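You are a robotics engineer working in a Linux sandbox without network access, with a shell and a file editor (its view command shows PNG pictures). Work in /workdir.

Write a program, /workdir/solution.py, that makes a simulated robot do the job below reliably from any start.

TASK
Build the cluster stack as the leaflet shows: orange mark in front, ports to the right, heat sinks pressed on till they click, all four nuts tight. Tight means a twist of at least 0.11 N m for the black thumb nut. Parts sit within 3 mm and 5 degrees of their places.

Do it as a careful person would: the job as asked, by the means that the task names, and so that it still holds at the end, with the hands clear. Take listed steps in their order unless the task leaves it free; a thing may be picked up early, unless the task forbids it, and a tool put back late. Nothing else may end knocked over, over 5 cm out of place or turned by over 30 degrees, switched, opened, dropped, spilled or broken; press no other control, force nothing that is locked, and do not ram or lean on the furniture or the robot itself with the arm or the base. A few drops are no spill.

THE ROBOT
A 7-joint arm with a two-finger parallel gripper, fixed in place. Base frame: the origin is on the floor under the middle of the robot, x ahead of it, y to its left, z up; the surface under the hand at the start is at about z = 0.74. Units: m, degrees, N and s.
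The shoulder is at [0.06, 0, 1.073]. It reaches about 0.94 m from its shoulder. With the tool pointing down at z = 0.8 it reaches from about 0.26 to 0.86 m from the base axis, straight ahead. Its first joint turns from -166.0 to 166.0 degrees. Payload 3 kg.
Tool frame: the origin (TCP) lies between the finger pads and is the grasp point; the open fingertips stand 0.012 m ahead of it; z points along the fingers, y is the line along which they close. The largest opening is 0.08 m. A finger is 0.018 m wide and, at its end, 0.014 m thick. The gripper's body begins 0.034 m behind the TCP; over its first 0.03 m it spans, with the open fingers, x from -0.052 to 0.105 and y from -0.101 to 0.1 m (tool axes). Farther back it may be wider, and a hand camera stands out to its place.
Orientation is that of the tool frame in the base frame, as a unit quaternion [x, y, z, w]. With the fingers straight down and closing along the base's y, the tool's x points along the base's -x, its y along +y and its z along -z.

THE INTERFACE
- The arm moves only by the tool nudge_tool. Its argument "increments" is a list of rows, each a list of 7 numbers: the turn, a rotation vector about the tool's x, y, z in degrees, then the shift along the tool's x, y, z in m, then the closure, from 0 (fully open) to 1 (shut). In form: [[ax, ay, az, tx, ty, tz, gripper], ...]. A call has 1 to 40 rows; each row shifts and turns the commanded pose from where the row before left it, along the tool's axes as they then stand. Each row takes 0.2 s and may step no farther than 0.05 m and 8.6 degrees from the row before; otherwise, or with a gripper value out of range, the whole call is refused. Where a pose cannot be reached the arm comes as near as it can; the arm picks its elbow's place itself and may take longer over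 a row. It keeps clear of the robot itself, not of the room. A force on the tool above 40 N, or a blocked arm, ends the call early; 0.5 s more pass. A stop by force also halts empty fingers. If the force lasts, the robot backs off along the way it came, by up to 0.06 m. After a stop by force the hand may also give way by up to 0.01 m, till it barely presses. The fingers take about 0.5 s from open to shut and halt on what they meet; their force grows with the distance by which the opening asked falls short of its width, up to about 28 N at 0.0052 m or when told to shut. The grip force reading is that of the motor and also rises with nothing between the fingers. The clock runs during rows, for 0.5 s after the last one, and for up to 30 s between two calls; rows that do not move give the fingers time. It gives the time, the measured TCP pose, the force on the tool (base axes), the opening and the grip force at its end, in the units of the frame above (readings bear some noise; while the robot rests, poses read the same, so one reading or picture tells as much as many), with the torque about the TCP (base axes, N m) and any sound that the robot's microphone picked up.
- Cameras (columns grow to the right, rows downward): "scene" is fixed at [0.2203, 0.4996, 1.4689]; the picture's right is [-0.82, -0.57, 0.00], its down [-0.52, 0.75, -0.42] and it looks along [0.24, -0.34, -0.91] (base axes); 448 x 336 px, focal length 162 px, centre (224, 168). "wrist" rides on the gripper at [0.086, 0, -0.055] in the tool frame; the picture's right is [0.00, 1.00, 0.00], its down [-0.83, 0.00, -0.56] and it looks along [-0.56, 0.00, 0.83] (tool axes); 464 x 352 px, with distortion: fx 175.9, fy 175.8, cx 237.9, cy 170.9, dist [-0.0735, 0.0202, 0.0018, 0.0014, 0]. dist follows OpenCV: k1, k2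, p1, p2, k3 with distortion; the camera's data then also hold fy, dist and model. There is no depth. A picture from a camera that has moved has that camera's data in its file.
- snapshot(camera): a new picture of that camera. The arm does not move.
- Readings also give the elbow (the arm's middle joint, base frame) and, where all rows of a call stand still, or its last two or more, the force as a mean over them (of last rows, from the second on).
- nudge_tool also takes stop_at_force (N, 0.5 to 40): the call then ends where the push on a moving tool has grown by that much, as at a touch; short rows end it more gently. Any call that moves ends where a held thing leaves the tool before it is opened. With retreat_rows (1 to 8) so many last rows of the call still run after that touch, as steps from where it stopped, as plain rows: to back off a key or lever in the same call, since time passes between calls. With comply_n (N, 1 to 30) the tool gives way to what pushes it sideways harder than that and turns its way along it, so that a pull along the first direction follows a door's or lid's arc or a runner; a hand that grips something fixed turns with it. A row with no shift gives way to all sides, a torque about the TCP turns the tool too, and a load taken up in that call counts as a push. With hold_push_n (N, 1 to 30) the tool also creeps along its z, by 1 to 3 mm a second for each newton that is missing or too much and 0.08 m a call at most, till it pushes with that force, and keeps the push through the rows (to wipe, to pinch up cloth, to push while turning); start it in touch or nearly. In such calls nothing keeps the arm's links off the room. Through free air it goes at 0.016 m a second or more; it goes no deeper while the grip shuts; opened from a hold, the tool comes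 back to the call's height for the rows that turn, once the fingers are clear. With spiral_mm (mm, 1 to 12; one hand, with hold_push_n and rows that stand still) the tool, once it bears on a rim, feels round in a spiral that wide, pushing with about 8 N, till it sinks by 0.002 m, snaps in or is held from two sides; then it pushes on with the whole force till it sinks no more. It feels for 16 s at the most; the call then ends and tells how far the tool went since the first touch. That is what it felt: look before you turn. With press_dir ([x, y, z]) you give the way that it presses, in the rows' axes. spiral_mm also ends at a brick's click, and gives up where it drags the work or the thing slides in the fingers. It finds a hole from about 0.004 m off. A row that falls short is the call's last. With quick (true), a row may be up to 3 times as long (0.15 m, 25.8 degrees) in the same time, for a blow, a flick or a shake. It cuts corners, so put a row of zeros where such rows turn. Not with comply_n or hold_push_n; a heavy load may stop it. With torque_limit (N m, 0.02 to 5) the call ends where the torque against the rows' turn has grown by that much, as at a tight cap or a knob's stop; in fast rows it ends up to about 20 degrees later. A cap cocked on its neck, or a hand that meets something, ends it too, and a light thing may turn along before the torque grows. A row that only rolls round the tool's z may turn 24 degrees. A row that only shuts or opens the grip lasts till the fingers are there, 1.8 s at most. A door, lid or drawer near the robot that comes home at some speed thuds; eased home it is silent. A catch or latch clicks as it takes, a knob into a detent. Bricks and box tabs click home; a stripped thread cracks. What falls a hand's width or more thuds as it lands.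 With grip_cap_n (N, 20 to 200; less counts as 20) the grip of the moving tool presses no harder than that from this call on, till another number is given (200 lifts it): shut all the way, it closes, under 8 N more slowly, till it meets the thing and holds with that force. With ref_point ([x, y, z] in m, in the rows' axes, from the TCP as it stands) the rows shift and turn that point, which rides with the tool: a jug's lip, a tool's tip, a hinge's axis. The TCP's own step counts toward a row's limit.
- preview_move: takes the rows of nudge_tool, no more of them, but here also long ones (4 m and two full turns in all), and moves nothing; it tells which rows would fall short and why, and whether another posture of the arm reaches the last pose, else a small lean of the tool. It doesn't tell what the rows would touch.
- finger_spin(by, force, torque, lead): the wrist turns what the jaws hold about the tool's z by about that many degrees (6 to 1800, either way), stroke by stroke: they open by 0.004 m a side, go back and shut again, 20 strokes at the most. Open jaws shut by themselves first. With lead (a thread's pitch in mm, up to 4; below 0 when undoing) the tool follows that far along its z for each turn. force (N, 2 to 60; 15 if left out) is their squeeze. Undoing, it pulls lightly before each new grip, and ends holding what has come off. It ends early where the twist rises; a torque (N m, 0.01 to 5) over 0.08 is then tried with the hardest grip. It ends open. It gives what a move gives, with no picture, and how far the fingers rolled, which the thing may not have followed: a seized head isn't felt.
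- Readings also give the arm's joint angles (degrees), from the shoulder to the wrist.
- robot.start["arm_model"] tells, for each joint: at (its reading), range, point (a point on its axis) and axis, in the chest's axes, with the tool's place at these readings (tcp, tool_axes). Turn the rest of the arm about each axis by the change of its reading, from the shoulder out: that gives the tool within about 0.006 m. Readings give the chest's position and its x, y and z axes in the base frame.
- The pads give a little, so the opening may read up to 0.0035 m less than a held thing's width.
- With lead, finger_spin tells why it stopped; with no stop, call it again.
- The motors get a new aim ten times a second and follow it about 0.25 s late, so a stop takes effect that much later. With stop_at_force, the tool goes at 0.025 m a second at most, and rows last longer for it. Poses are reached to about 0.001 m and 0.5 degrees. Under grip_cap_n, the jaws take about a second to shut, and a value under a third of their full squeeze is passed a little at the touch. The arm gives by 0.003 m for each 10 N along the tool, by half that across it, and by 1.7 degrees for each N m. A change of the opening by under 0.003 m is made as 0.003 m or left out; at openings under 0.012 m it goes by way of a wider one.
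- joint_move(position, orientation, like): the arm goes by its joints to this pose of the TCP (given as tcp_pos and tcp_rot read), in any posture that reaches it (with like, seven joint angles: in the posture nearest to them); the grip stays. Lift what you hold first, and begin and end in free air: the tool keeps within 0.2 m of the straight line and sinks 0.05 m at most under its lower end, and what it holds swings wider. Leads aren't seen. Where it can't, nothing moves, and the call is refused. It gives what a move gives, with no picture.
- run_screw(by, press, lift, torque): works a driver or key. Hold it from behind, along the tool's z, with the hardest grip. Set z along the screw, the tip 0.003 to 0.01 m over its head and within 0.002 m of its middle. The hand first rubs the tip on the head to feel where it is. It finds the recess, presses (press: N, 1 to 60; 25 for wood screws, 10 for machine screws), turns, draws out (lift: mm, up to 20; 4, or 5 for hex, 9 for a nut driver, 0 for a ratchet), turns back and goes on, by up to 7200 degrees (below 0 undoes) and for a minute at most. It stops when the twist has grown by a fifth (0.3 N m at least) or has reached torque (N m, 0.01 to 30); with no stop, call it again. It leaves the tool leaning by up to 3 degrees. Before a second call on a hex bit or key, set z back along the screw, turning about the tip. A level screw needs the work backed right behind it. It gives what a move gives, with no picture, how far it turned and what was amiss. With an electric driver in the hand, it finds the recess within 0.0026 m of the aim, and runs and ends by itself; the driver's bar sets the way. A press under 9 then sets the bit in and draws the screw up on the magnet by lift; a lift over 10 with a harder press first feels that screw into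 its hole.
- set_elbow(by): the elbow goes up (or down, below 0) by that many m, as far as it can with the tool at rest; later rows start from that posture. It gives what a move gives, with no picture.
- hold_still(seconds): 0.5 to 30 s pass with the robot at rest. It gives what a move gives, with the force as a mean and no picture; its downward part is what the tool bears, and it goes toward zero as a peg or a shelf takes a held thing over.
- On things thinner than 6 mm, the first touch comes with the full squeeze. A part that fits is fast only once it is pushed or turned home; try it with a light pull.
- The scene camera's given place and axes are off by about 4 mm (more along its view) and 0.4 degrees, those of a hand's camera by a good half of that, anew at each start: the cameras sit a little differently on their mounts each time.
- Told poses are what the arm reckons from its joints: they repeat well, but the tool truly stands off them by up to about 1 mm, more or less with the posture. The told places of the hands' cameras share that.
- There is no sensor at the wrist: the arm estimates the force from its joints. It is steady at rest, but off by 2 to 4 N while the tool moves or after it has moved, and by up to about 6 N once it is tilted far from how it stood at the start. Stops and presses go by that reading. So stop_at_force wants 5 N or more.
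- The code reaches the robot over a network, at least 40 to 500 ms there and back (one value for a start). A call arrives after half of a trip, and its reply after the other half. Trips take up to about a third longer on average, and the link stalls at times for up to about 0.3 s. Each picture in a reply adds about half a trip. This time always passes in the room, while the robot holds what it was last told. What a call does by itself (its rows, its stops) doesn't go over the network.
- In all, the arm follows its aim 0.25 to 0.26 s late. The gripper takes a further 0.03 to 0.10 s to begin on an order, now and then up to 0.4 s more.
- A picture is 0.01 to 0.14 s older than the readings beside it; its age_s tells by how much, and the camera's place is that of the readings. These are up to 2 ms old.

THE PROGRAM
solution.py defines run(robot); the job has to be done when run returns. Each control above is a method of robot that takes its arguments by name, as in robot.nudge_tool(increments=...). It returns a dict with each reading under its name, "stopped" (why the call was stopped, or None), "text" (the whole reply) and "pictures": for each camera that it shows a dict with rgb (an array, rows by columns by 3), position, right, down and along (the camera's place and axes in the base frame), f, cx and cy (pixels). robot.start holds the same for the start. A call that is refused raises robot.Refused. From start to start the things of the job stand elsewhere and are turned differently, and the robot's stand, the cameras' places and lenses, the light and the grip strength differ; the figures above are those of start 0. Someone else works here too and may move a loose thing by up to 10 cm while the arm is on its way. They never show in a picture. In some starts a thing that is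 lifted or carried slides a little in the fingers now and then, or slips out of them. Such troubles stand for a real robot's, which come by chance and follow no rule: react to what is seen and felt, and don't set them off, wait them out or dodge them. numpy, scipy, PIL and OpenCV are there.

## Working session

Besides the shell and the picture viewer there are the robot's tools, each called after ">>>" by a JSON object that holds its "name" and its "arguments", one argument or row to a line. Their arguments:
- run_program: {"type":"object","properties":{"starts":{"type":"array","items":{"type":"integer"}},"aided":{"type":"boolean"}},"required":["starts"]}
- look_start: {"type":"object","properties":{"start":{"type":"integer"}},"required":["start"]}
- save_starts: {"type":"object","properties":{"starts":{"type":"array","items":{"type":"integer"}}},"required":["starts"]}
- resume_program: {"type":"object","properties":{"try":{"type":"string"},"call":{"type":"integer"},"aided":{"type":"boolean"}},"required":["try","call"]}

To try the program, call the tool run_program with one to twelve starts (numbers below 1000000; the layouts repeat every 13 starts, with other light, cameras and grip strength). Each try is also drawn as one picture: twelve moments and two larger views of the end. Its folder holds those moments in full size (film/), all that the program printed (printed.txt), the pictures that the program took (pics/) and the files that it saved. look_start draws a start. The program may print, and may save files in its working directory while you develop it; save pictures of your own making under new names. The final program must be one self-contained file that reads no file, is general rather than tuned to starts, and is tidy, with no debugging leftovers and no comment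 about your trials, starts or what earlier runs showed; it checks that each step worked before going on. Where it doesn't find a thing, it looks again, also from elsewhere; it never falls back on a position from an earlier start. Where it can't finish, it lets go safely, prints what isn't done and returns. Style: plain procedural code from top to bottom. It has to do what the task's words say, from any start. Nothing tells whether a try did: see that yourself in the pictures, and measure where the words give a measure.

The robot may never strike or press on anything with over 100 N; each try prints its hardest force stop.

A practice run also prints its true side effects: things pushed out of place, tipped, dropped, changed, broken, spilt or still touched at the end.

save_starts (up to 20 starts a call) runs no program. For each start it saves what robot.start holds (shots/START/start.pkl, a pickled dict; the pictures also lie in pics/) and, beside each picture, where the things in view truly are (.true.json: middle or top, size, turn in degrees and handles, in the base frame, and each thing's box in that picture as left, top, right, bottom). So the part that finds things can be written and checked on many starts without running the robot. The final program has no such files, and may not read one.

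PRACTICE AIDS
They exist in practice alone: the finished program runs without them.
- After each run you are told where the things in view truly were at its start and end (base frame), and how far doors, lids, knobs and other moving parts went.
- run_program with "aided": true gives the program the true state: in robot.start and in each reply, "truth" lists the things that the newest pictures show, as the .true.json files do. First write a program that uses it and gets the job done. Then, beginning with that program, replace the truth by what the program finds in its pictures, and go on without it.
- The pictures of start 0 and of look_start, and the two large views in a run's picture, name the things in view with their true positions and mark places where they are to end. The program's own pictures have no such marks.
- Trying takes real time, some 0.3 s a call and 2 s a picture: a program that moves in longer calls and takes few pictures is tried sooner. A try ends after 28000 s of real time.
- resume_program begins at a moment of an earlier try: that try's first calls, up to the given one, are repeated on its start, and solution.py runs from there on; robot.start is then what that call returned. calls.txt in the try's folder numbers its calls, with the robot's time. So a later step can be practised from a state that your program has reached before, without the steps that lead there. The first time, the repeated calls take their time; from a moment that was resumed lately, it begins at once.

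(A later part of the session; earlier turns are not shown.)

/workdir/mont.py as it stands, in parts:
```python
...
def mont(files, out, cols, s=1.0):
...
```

View /workdir/v/scenes.png

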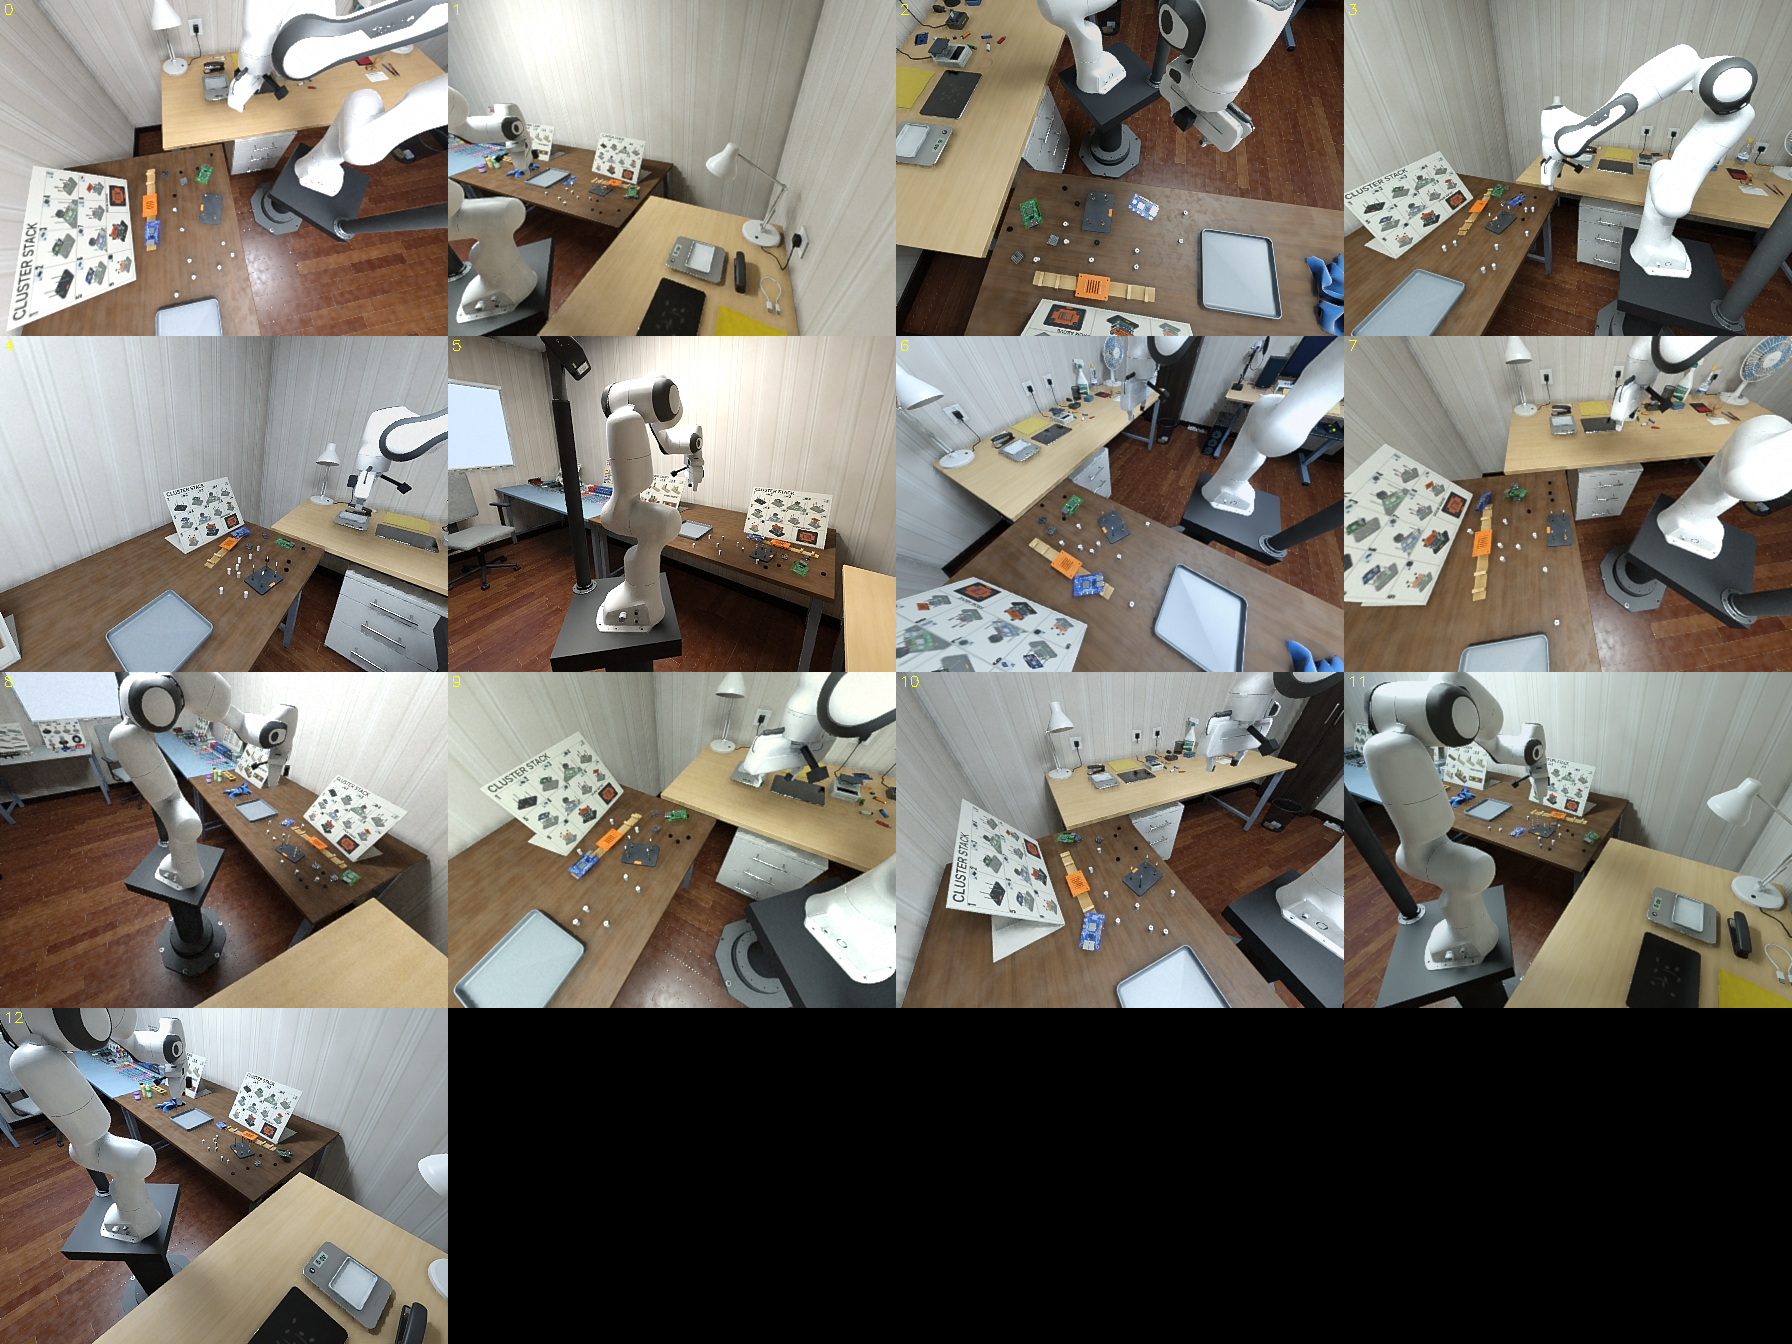

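View /workdir/v/wrists.png

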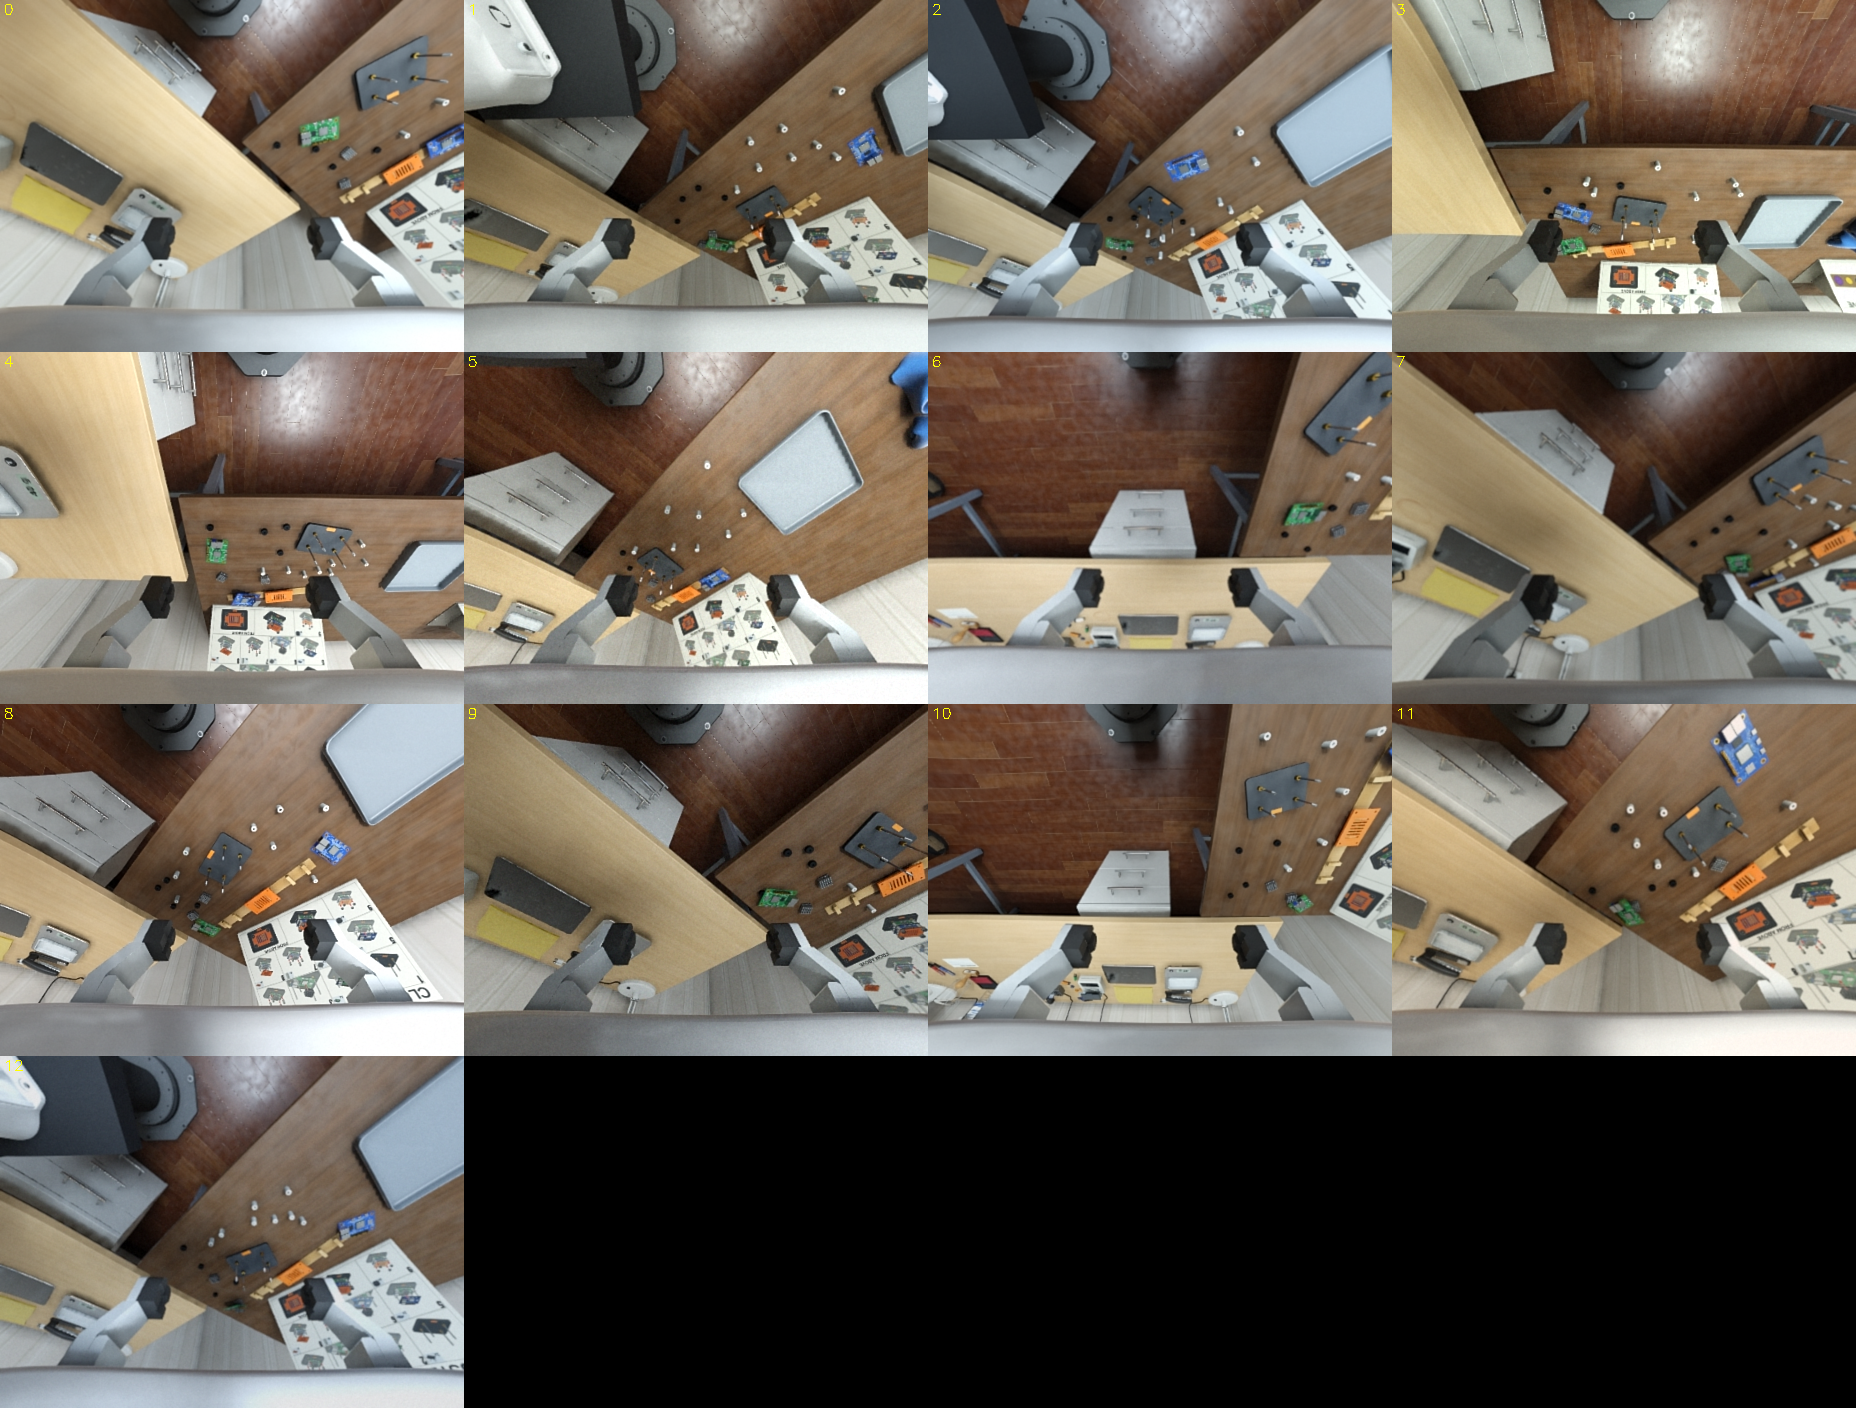

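View /workdir/v/s0.png

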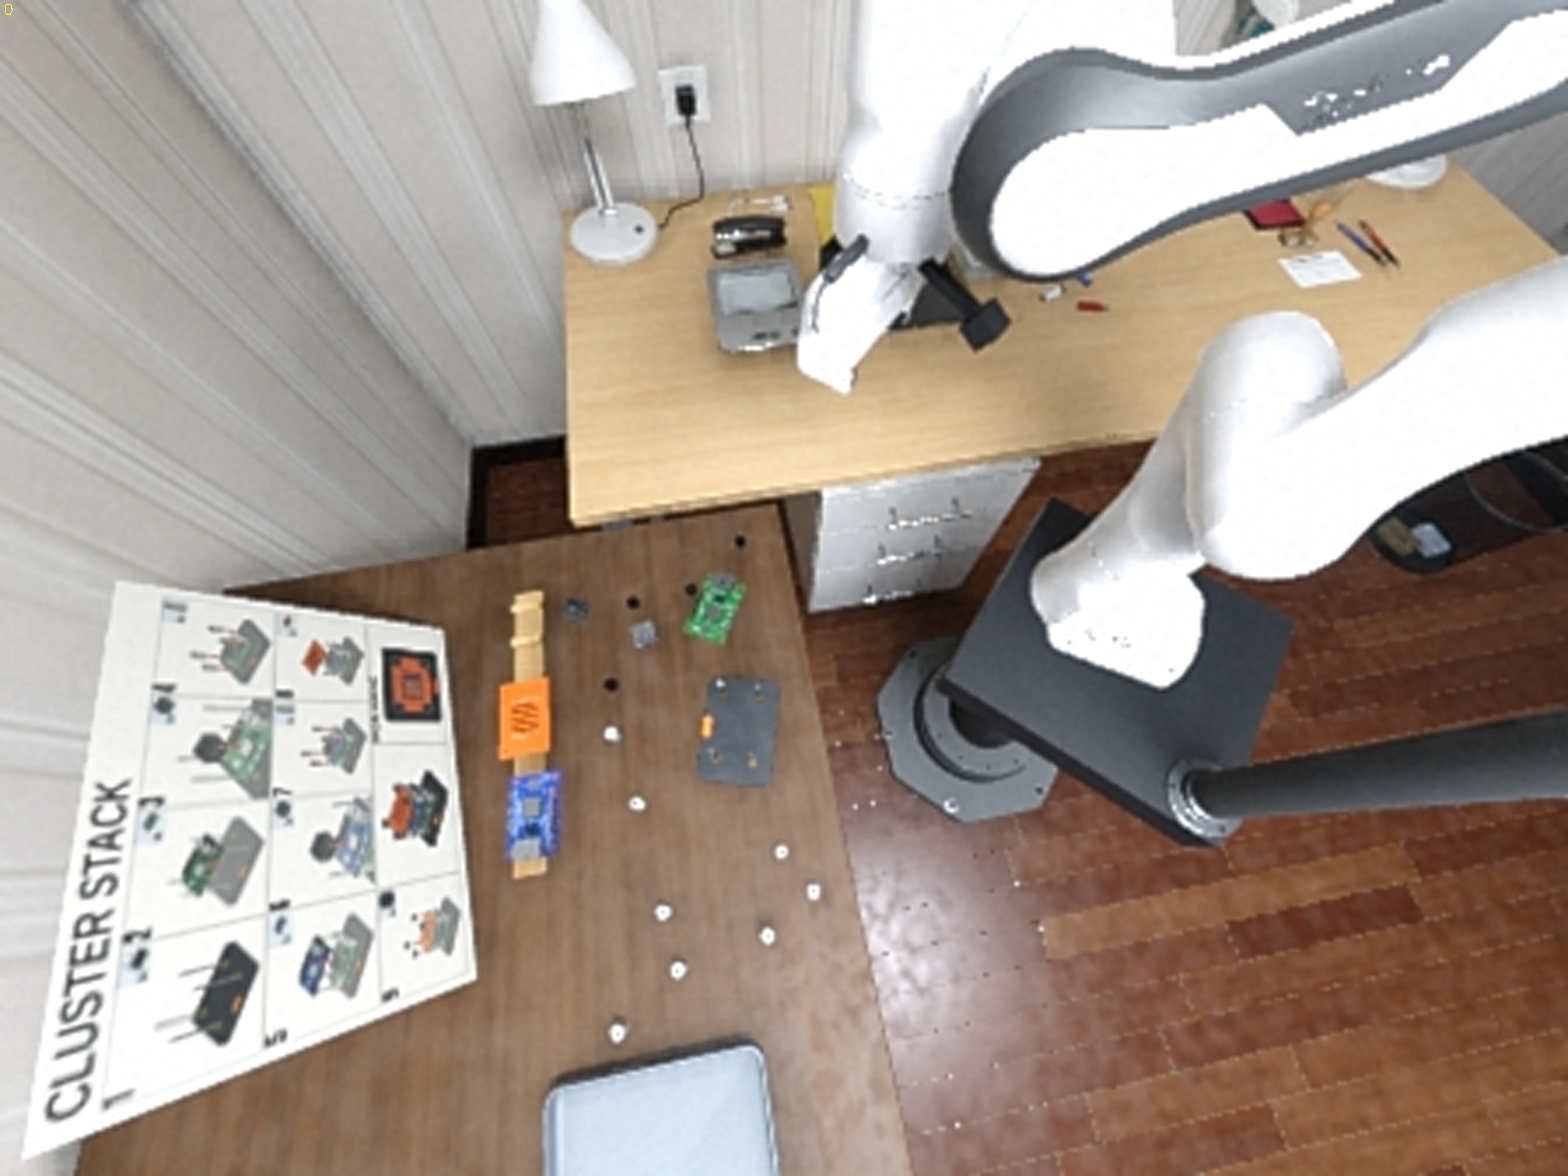

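```bash
cd /workdir; python3 - <<'E'
import json,pickle,numpy as np
from scipy.spatial.transform import Rotation as Ro
np.set_printoptions(precision=4,suppress=True)
for s in range(13):
    d=pickle.load(open(f'/workdir/shots/{s}/start.pkl','rb'))
    w=d['pictures']['wrist']; R=Ro.from_quat(d['tcp_rot']).as_matrix()
    print(s,R.T@(w['position']-d['tcp_pos']),R.T@w['right'],R.T@w['along'],w['f'],w['fy'],w['cx'],w['cy'],w['dist'])
E
cat > solution.py <<'E'
import numpy as np, pickle, time
from scipy.spatial.transform import Rotation as Ro
S={}
def upd(r):
    S['r']=r; S['p']=np.array(r['tcp_pos']); S['R']=Ro.from_quat(r['tcp_rot']).as_matrix(); return r
def down(az,tilt=0):
    R=Ro.from_euler('z',az,degrees=True).as_matrix()@np.diag([-1.,1,-1])
    return R@Ro.from_euler('y',-tilt,degrees=True).as_matrix()
def go(robot,p,R,g=0,**kw):
    p0,R0=S['p'],S['R']; p=np.array(p,float)
    rv=Ro.from_matrix(R0.T@R).as_rotvec()
    n=int(max(1,np.ceil(np.linalg.norm(p-p0)/0.04),np.ceil(np.degrees(np.linalg.norm(rv))/8)))
    rows=[];Rk=R0
    for k in range(n):
        rows.append(list(np.degrees(rv/n))+list(Rk.T@(p-p0)/n)+[g]); Rk=Rk@Ro.from_rotvec(rv/n).as_matrix()
    t=time.time()
    r=upd(robot.nudge_tool(increments=rows,**kw))
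    print('go',np.round(p,4),'err',np.round((S['p']-p)*1000,1),np.round(np.degrees(Ro.from_matrix(R.T@S['R']).as_rotvec()),2),r['stopped'],list(r.get('pictures',{})),r['t'],round(time.time()-t,2))
    return r
def run(robot):
    upd(robot.start)
    print([m for m in dir(robot) if not m.startswith('_')])
    pics=[]
    u=np.array([.707,.707,0]); v=np.array([-.707,.707,0]); c=np.array([0.572,0.569,0.74])
    def snap():
        r=robot.snapshot(camera='wrist'); pics.append(r); return r
    r=go(robot,c-0.1*u+[0,0,0.3],down(45,20)); print(r['text'])
    r=snap(); print(r['text'], r.keys())
    for dv in(-0.12,0,0.12):
        go(robot,c+0.04*u+dv*v+[0,0,0.22],down(45,20)); snap()
    for dv in(0.12,0,-0.12):
        go(robot,c+0.02*u+dv*v+[0,0,0.13],down(45,20)); snap()
    go(robot,c-0.1*u+[0,0,0.2],down(45,0))
    for p in([0.344,0.427,0.86],[0.473,0.31,0.80],[0.526,0.398,0.79],[0.572,0.569,0.80],[0.481,0.644,0.81],[0.391,0.565,0.80]):
        go(robot,[p[0],p[1],0.88],down(45,0))
        go(robot,p,down(45,0)); snap()
        go(robot,[p[0],p[1],0.88],down(45,0))
    pickle.dump(pics,open('pics.pkl','wb'))
E
```

```text
0 [ 0.0858 -0.0002 -0.0544] [0. 1. 0.] [-0.5627  0.      0.8267] 175.9 175.8 237.9 170.9 [-0.0735  0.0202  0.0018  0.0014  0.    ]
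1 [ 0.0858 -0.     -0.0541] [ 0.0011  1.     -0.0011] [-0.5624  0.0015  0.827 ] 175.9 175.8 237.9 170.9 [-0.0735  0.0202  0.0018  0.0014  0.    ]
2 [ 0.0855  0.0003 -0.0545] [ 0.0001  1.     -0.0003] [-0.5614  0.0003  0.8275] 175.9 175.8 237.9 170.9 [-0.0735  0.0202  0.0018  0.0014  0.    ]
3 [ 0.0862  0.0003 -0.0541] [-0.0011  1.     -0.0002] [-0.5615 -0.0004  0.8275] 175.9 175.8 237.9 170.9 [-0.0735  0.0202  0.0018  0.0014  0.    ]
4 [ 0.0855 -0.0004 -0.0543] [-0.0005  1.     -0.0005] [-0.5624  0.0001  0.8269] 175.9 175.8 237.9 170.9 [-0.0735  0.0202  0.0018  0.0014  0.    ]
5 [ 0.0854  0.0003 -0.0543] [-0.0001  1.      0.0005] [-0.5614 -0.0005  0.8275] 175.9 175.8 237.9 170.9 [-0.0735  0.0202  0.0018  0.0014  0.    ]
6 [ 0.0856 -0.0005 -0.0542] [ 0.     1.    -0.001] [-0.5637  0.0008  0.826 ] 175.9 175.8 237.9 170.9 [-0.0735  0.0202  0.0018  0.0014  0.    ]
7 [ 0.086   0.0003 -0.0541] [-0.0016  1.      0.0009] [-0.5634 -0.0017  0.8261] 175.9 175.8 237.9 170.9 [-0.0735  0.0202  0.0018  0.0014  0.    ]
8 [ 0.0857 -0.0003 -0.0542] [-0.0007  1.      0.0001] [-0.563  -0.0005  0.8264] 175.9 175.8 237.9 170.9 [-0.0735  0.0202  0.0018  0.0014  0.    ]
9 [ 0.0856  0.0002 -0.0543] [ 0.0007  1.     -0.0009] [-0.5634  0.0012  0.8263] 175.9 175.8 237.9 170.9 [-0.0735  0.0202  0.0018  0.0014  0.    ]
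10 [ 0.086  -0.0004 -0.0547] [-0.0002  1.     -0.0009] [-0.5614  0.0006  0.8275] 175.9 175.8 237.9 170.9 [-0.0735  0.0202  0.0018  0.0014  0.    ]
11 [ 0.0857 -0.0006 -0.0543] [0.0006 1.     0.0013] [-0.5632 -0.0007  0.8264] 175.9 175.8 237.9 170.9 [-0.0735  0.0202  0.0018  0.0014  0.    ]
12 [ 0.0859  0.     -0.0544] [ 0.0001  1.     -0.0001] [-0.561   0.0001  0.8278] 175.9 175.8 237.9 170.9 [-0.0735  0.0202  0.0018  0.0014  0.    ]
```

>>> {"name": "run_program", "arguments": {
  "starts": [0],
  "aided": true
}}

```text
start 0: the program ran to its end; ended at 35 s after 39 calls; force stops 0; side effects: none; picture: runs/003_start0/film.png
truly, at the start (base frame, m): cluster base middle [0.344, 0.427, 0.781], turned 120.0 degrees; green node board middle [0.473, 0.31, 0.749], turned -74.0 degrees; white spacer middle [0.391, 0.565, 0.751], turned 43.0 degrees; blue node board middle [0.481, 0.644, 0.765], turned 133.0 degrees; white spacer middle [0.22, 0.511, 0.751], turned -76.0 degrees; white spacer middle [0.469, 0.522, 0.751], turned -88.0 degrees; vented cover middle [0.572, 0.569, 0.758], turned -45.0 degrees; clip-on heat sink middle [0.526, 0.398, 0.747], turned -125.0 degrees; clip-on heat sink middle [0.627, 0.423, 0.747], turned 119.0 degrees; black thumb nut middle [0.516, 0.475, 0.745], turned 66.0 degrees; black thumb nut middle [0.569, 0.371, 0.745], turned -71.0 degrees; black thumb nut middle [0.515, 0.309, 0.745], turned -71.0 degrees; black thumb nut middle [0.505, 0.208, 0.745], turned -29.0 degrees
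truly, at the end (base frame, m): cluster base middle [0.344, 0.427, 0.781], turned 120.0 degrees; green node board middle [0.473, 0.31, 0.749], turned -74.0 degrees; white spacer middle [0.293, 0.634, 0.751], turned 78.0 degrees; white spacer middle [0.391, 0.565, 0.751], turned 43.0 degrees; white spacer middle [0.262, 0.742, 0.751], turned -74.0 degrees; blue node board middle [0.481, 0.644, 0.765], turned 133.0 degrees; white spacer middle [0.186, 0.586, 0.751], turned 39.0 degrees; white spacer middle [0.245, 0.665, 0.751], turned -21.0 degrees; white spacer middle [0.469, 0.522, 0.751], turned -88.0 degrees; vented cover middle [0.572, 0.569, 0.758], turned -45.0 degrees; clip-on heat sink middle [0.526, 0.398, 0.747], turned -125.0 degrees; clip-on heat sink middle [0.627, 0.423, 0.747], turned 119.0 degrees; black thumb nut middle [0.516, 0.475, 0.745], turned 66.0 degrees; black thumb nut middle [0.569, 0.371, 0.745], turned -71.0 degrees; board rest middle [0.572, 0.569, 0.748], turned -45.0 degrees; cluster leaflet middle [0.645, 0.751, 0.873], turned -36.0 degrees
1.04]
tcp_rot: [-0.378, 0.91, 0.065, 0.159]
ft_force: [-0.8, 0.3, 1.0]
ft_torque: [0.03, 0.04, -0.19]
width: 0.0799
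grip_force: 0.1
joint angles: [33.2, 13.8, 16.2, 112.2, -8.8, 35.0, 9.6]
elbow: [0.1749, 0.103, 1.3609]
joints allow a turn about the tool's z of: [110.0, -250.0]
chest position: [-0.0002, 0.0, 1.0728]
chest axes: [[1.0, 0.0, 0.0], [0.0, 1.0, 0.0], [0.0, 0.0, 1.0]]
taken dict_keys(['stopped', 'text', 'taken', 'truth', 'pictures'])
go [0.6851 0.5124 0.96  ] err [ 0.2 -0.7 -0.6] [ 0.01 -0.18 -0.01] None [] 4.9 0.96
go [0.6003 0.5973 0.96  ] err [1.  0.  0.7] [ 0.28 -0.21  0.05] None [] 6.4 0.63
go [0.5154 0.6821 0.96  ] err [-0.2 -0.   0.4] [0.07 0.33 0.13] None [] 7.9 0.64
go [0.5013 0.668  0.87  ] err [-0.2  0.5  0.9] [-0.41 -0.27  0.28] None [] 9.1 0.55
go [0.5861 0.5831 0.87  ] err [ 0.4  0.6 -0.2] [-0.1  -0.09 -0.4 ] None [] 10.7 0.69
go [0.671  0.4983 0.87  ] err [-0.6  0.5  0.1] [ 0.09  0.22 -0.02] None [] 12.1 0.66
go [0.5013 0.4983 0.94  ] err [ 0.5 -0.5 -0.9] [ 0.13 -0.32  0.33] None [] 13.8 0.72
go [0.344 0.427 0.88 ] err [-0.7 -1.2  2.5] [ 0.    0.   -0.13] None [] 15.3 0.72
go [0.344 0.427 0.86 ] err [-0.9  0.7 -0.4] [ 0.02  0.26 -0.18] None [] 16.1 0.37
go [0.344 0.427 0.88 ] err [ 1.3 -0.4 -0.3] [-0.04  0.11  0.33] None [] 16.9 0.38
go [0.473 0.31  0.88 ] err [-0.4  1.3 -0.4] [-0.3   0.12 -0.03] None [] 18.4 0.72
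go [0.473 0.31  0.8  ] err [ 1.  -0.6  0. ] [-0.06 -0.15 -0.39] None [] 19.5 0.61
go [0.473 0.31  0.88 ] err [-1.1  0.2  0.3] [ 0.26 -0.02  0.08] None [] 20.8 0.56
go [0.526 0.398 0.88 ] err [ 0.4  1.3 -0.1] [-0.13  0.32  0.08] None [] 21.9 0.54
go [0.526 0.398 0.79 ] err [ 1.1 -0.3  1. ] [-0.02 -0.26  0.23] None [] 23.1 0.51
go [0.526 0.398 0.88 ] err [-0.5 -0.2 -1. ] [-0.08 -0.41 -0.28] None [] 24.3 0.52
go [0.572 0.569 0.88 ] err [ 0.5 -0.1 -1.4] [ 0.44  0.43 -0.18] None [] 25.8 0.73
go [0.572 0.569 0.8  ] err [-0.9  0.2  0. ] [-0.19  0.17  0.23] None [] 26.9 0.5
go [0.572 0.569 0.88 ] err [ 0.4 -0.8  0.2] [-0.17 -0.19  0.23] None [] 28.2 0.52
go [0.481 0.644 0.88 ] err [-0.6 -0.1 -0.5] [ 0.09 -0.21 -0.03] None [] 29.3 0.51
go [0.481 0.644 0.81 ] err [0.  0.3 0.7] [-0.11 -0.04 -0.18] None [] 30.4 0.62
go [0.481 0.644 0.88 ] err [0.2 0.3 0.6] [ 0.17  0.19 -0.13] None [] 31.6 0.51
go [0.391 0.565 0.88 ] err [-0.8 -0.5 -0.6] [-0.17 -0.19 -0.13] None [] 33.0 0.74
go [0.391 0.565 0.8  ] err [0.5 0.3 0.3] [ 0.36  0.03 -0.13] None [] 34.0 0.46
go [0.391 0.565 0.88 ] err [-0.4 -0.6 -1.2] [-0.15  0.06  0.48] None [] 35.0 0.48
```

```bash
cd /workdir; ls runs/003_start0 runs/003_start0/pics; head -32 runs/003_start0/printed.txt; head -5 runs/003_start0/calls.txt; python3 - <<'E'
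import pickle,cv2,mont
P=pickle.load(open('runs/003_start0/pics.pkl','rb'))
ims=[p['pictures']['wrist']['rgb'][:,:,::-1].copy() for p in P]
mont.mont([cv2.rotate(i,cv2.ROTATE_180) for i in ims[1:7]],'v/a.png',3,1.5)
mont.mont(ims[7:],'v/b.png',3,1.5)
E
```

```text
runs/003_start0:
calls.txt
film
film.png
pics
pics.pkl
printed.txt
solution.py

runs/003_start0/pics:
000_scene.json
000_scene.png
000_wrist.json
000_wrist.png
002_wrist.json
002_wrist.png
004_wrist.json
004_wrist.png
007_wrist.json
007_wrist.png
009_wrist.json
009_wrist.png
011_wrist.json
011_wrist.png
013_wrist.json
013_wrist.png
016_wrist.json
016_wrist.png
020_wrist.json
020_wrist.png
025_wrist.json
025_wrist.png
029_wrist.json
029_wrist.png
034_wrist.json
034_wrist.png
039_wrist.json
039_wrist.png
043_wrist.json
043_wrist.png
['Refused', 'start']
go [0.5013 0.4983 1.04  ] err [-0.6  0.5  0. ] [ 0.07  0.22 -0.13] None [] 2.7 1.15
t: 2.7
tcp_pos: [0.5007, 0.4988, 1.04]
tcp_rot: [-0.378, 0.91, 0.065, 0.159]
ft_force: [-0.8, 0.3, 1.0]
ft_torque: [0.03, 0.04, -0.19]
width: 0.0799
grip_force: 0.1
joint angles: [33.2, 13.8, 16.2, 112.2, -8.8, 35.0, 9.6]
elbow: [0.1749, 0.103, 1.3609]
joints allow a turn about the tool's z of: [110.0, -250.0]
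chest position: [-0.0002, 0.0, 1.0728]
chest axes: [[1.0, 0.0, 0.0], [0.0, 1.0, 0.0], [0.0, 0.0, 1.0]]
taken dict_keys(['stopped', 'text', 'taken', 'truth', 'pictures'])
go [0.6851 0.5124 0.96  ] err [ 0.2 -0.7 -0.6] [ 0.01 -0.18 -0.01] None [] 4.9 0.96
go [0.6003 0.5973 0.96  ] err [1.  0.  0.7] [ 0.28 -0.21  0.05] None [] 6.4 0.63
go [0.5154 0.6821 0.96  ] err [-0.2 -0.   0.4] [0.07 0.33 0.13] None [] 7.9 0.64
go [0.5013 0.668  0.87  ] err [-0.2  0.5  0.9] [-0.41 -0.27  0.28] None [] 9.1 0.55
go [0.5861 0.5831 0.87  ] err [ 0.4  0.6 -0.2] [-0.1  -0.09 -0.4 ] None [] 10.7 0.69
go [0.671  0.4983 0.87  ] err [-0.6  0.5  0.1] [ 0.09  0.22 -0.02] None [] 12.1 0.66
go [0.5013 0.4983 0.94  ] err [ 0.5 -0.5 -0.9] [ 0.13 -0.32  0.33] None [] 13.8 0.72
go [0.344 0.427 0.88 ] err [-0.7 -1.2  2.5] [ 0.    0.   -0.13] None [] 15.3 0.72
go [0.344 0.427 0.86 ] err [-0.9  0.7 -0.4] [ 0.02  0.26 -0.18] None [] 16.1 0.37
go [0.344 0.427 0.88 ] err [ 1.3 -0.4 -0.3] [-0.04  0.11  0.33] None [] 16.9 0.38
go [0.473 0.31  0.88 ] err [-0.4  1.3 -0.4] [-0.3   0.12 -0.03] None [] 18.4 0.72
go [0.473 0.31  0.8  ] err [ 1.  -0.6  0. ] [-0.06 -0.15 -0.39] None [] 19.5 0.61
go [0.473 0.31  0.88 ] err [-1.1  0.2  0.3] [ 0.26 -0.02  0.08] None [] 20.8 0.56
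go [0.526 0.398 0.88 ] err [ 0.4  1.3 -0.1] [-0.13  0.32  0.08] None [] 21.9 0.54
go [0.526 0.398 0.79 ] err [ 1.1 -0.3  1. ] [-0.02 -0.26  0.23] None [] 23.1 0.51
go [0.526 0.398 0.88 ] err [-0.5 -0.2 -1. ] [-0.08 -0.41 -0.28] None [] 24.3 0.52
go [0.572 0.569 0.88 ] err [ 0.5 -0.1 -1.4] [ 0.44  0.43 -0.18] None [] 25.8 0.73
1 2.7 s nudge_tool
2 2.8 s snapshot
3 4.9 s nudge_tool
4 5.0 s snapshot
5 6.4 s nudge_tool
```

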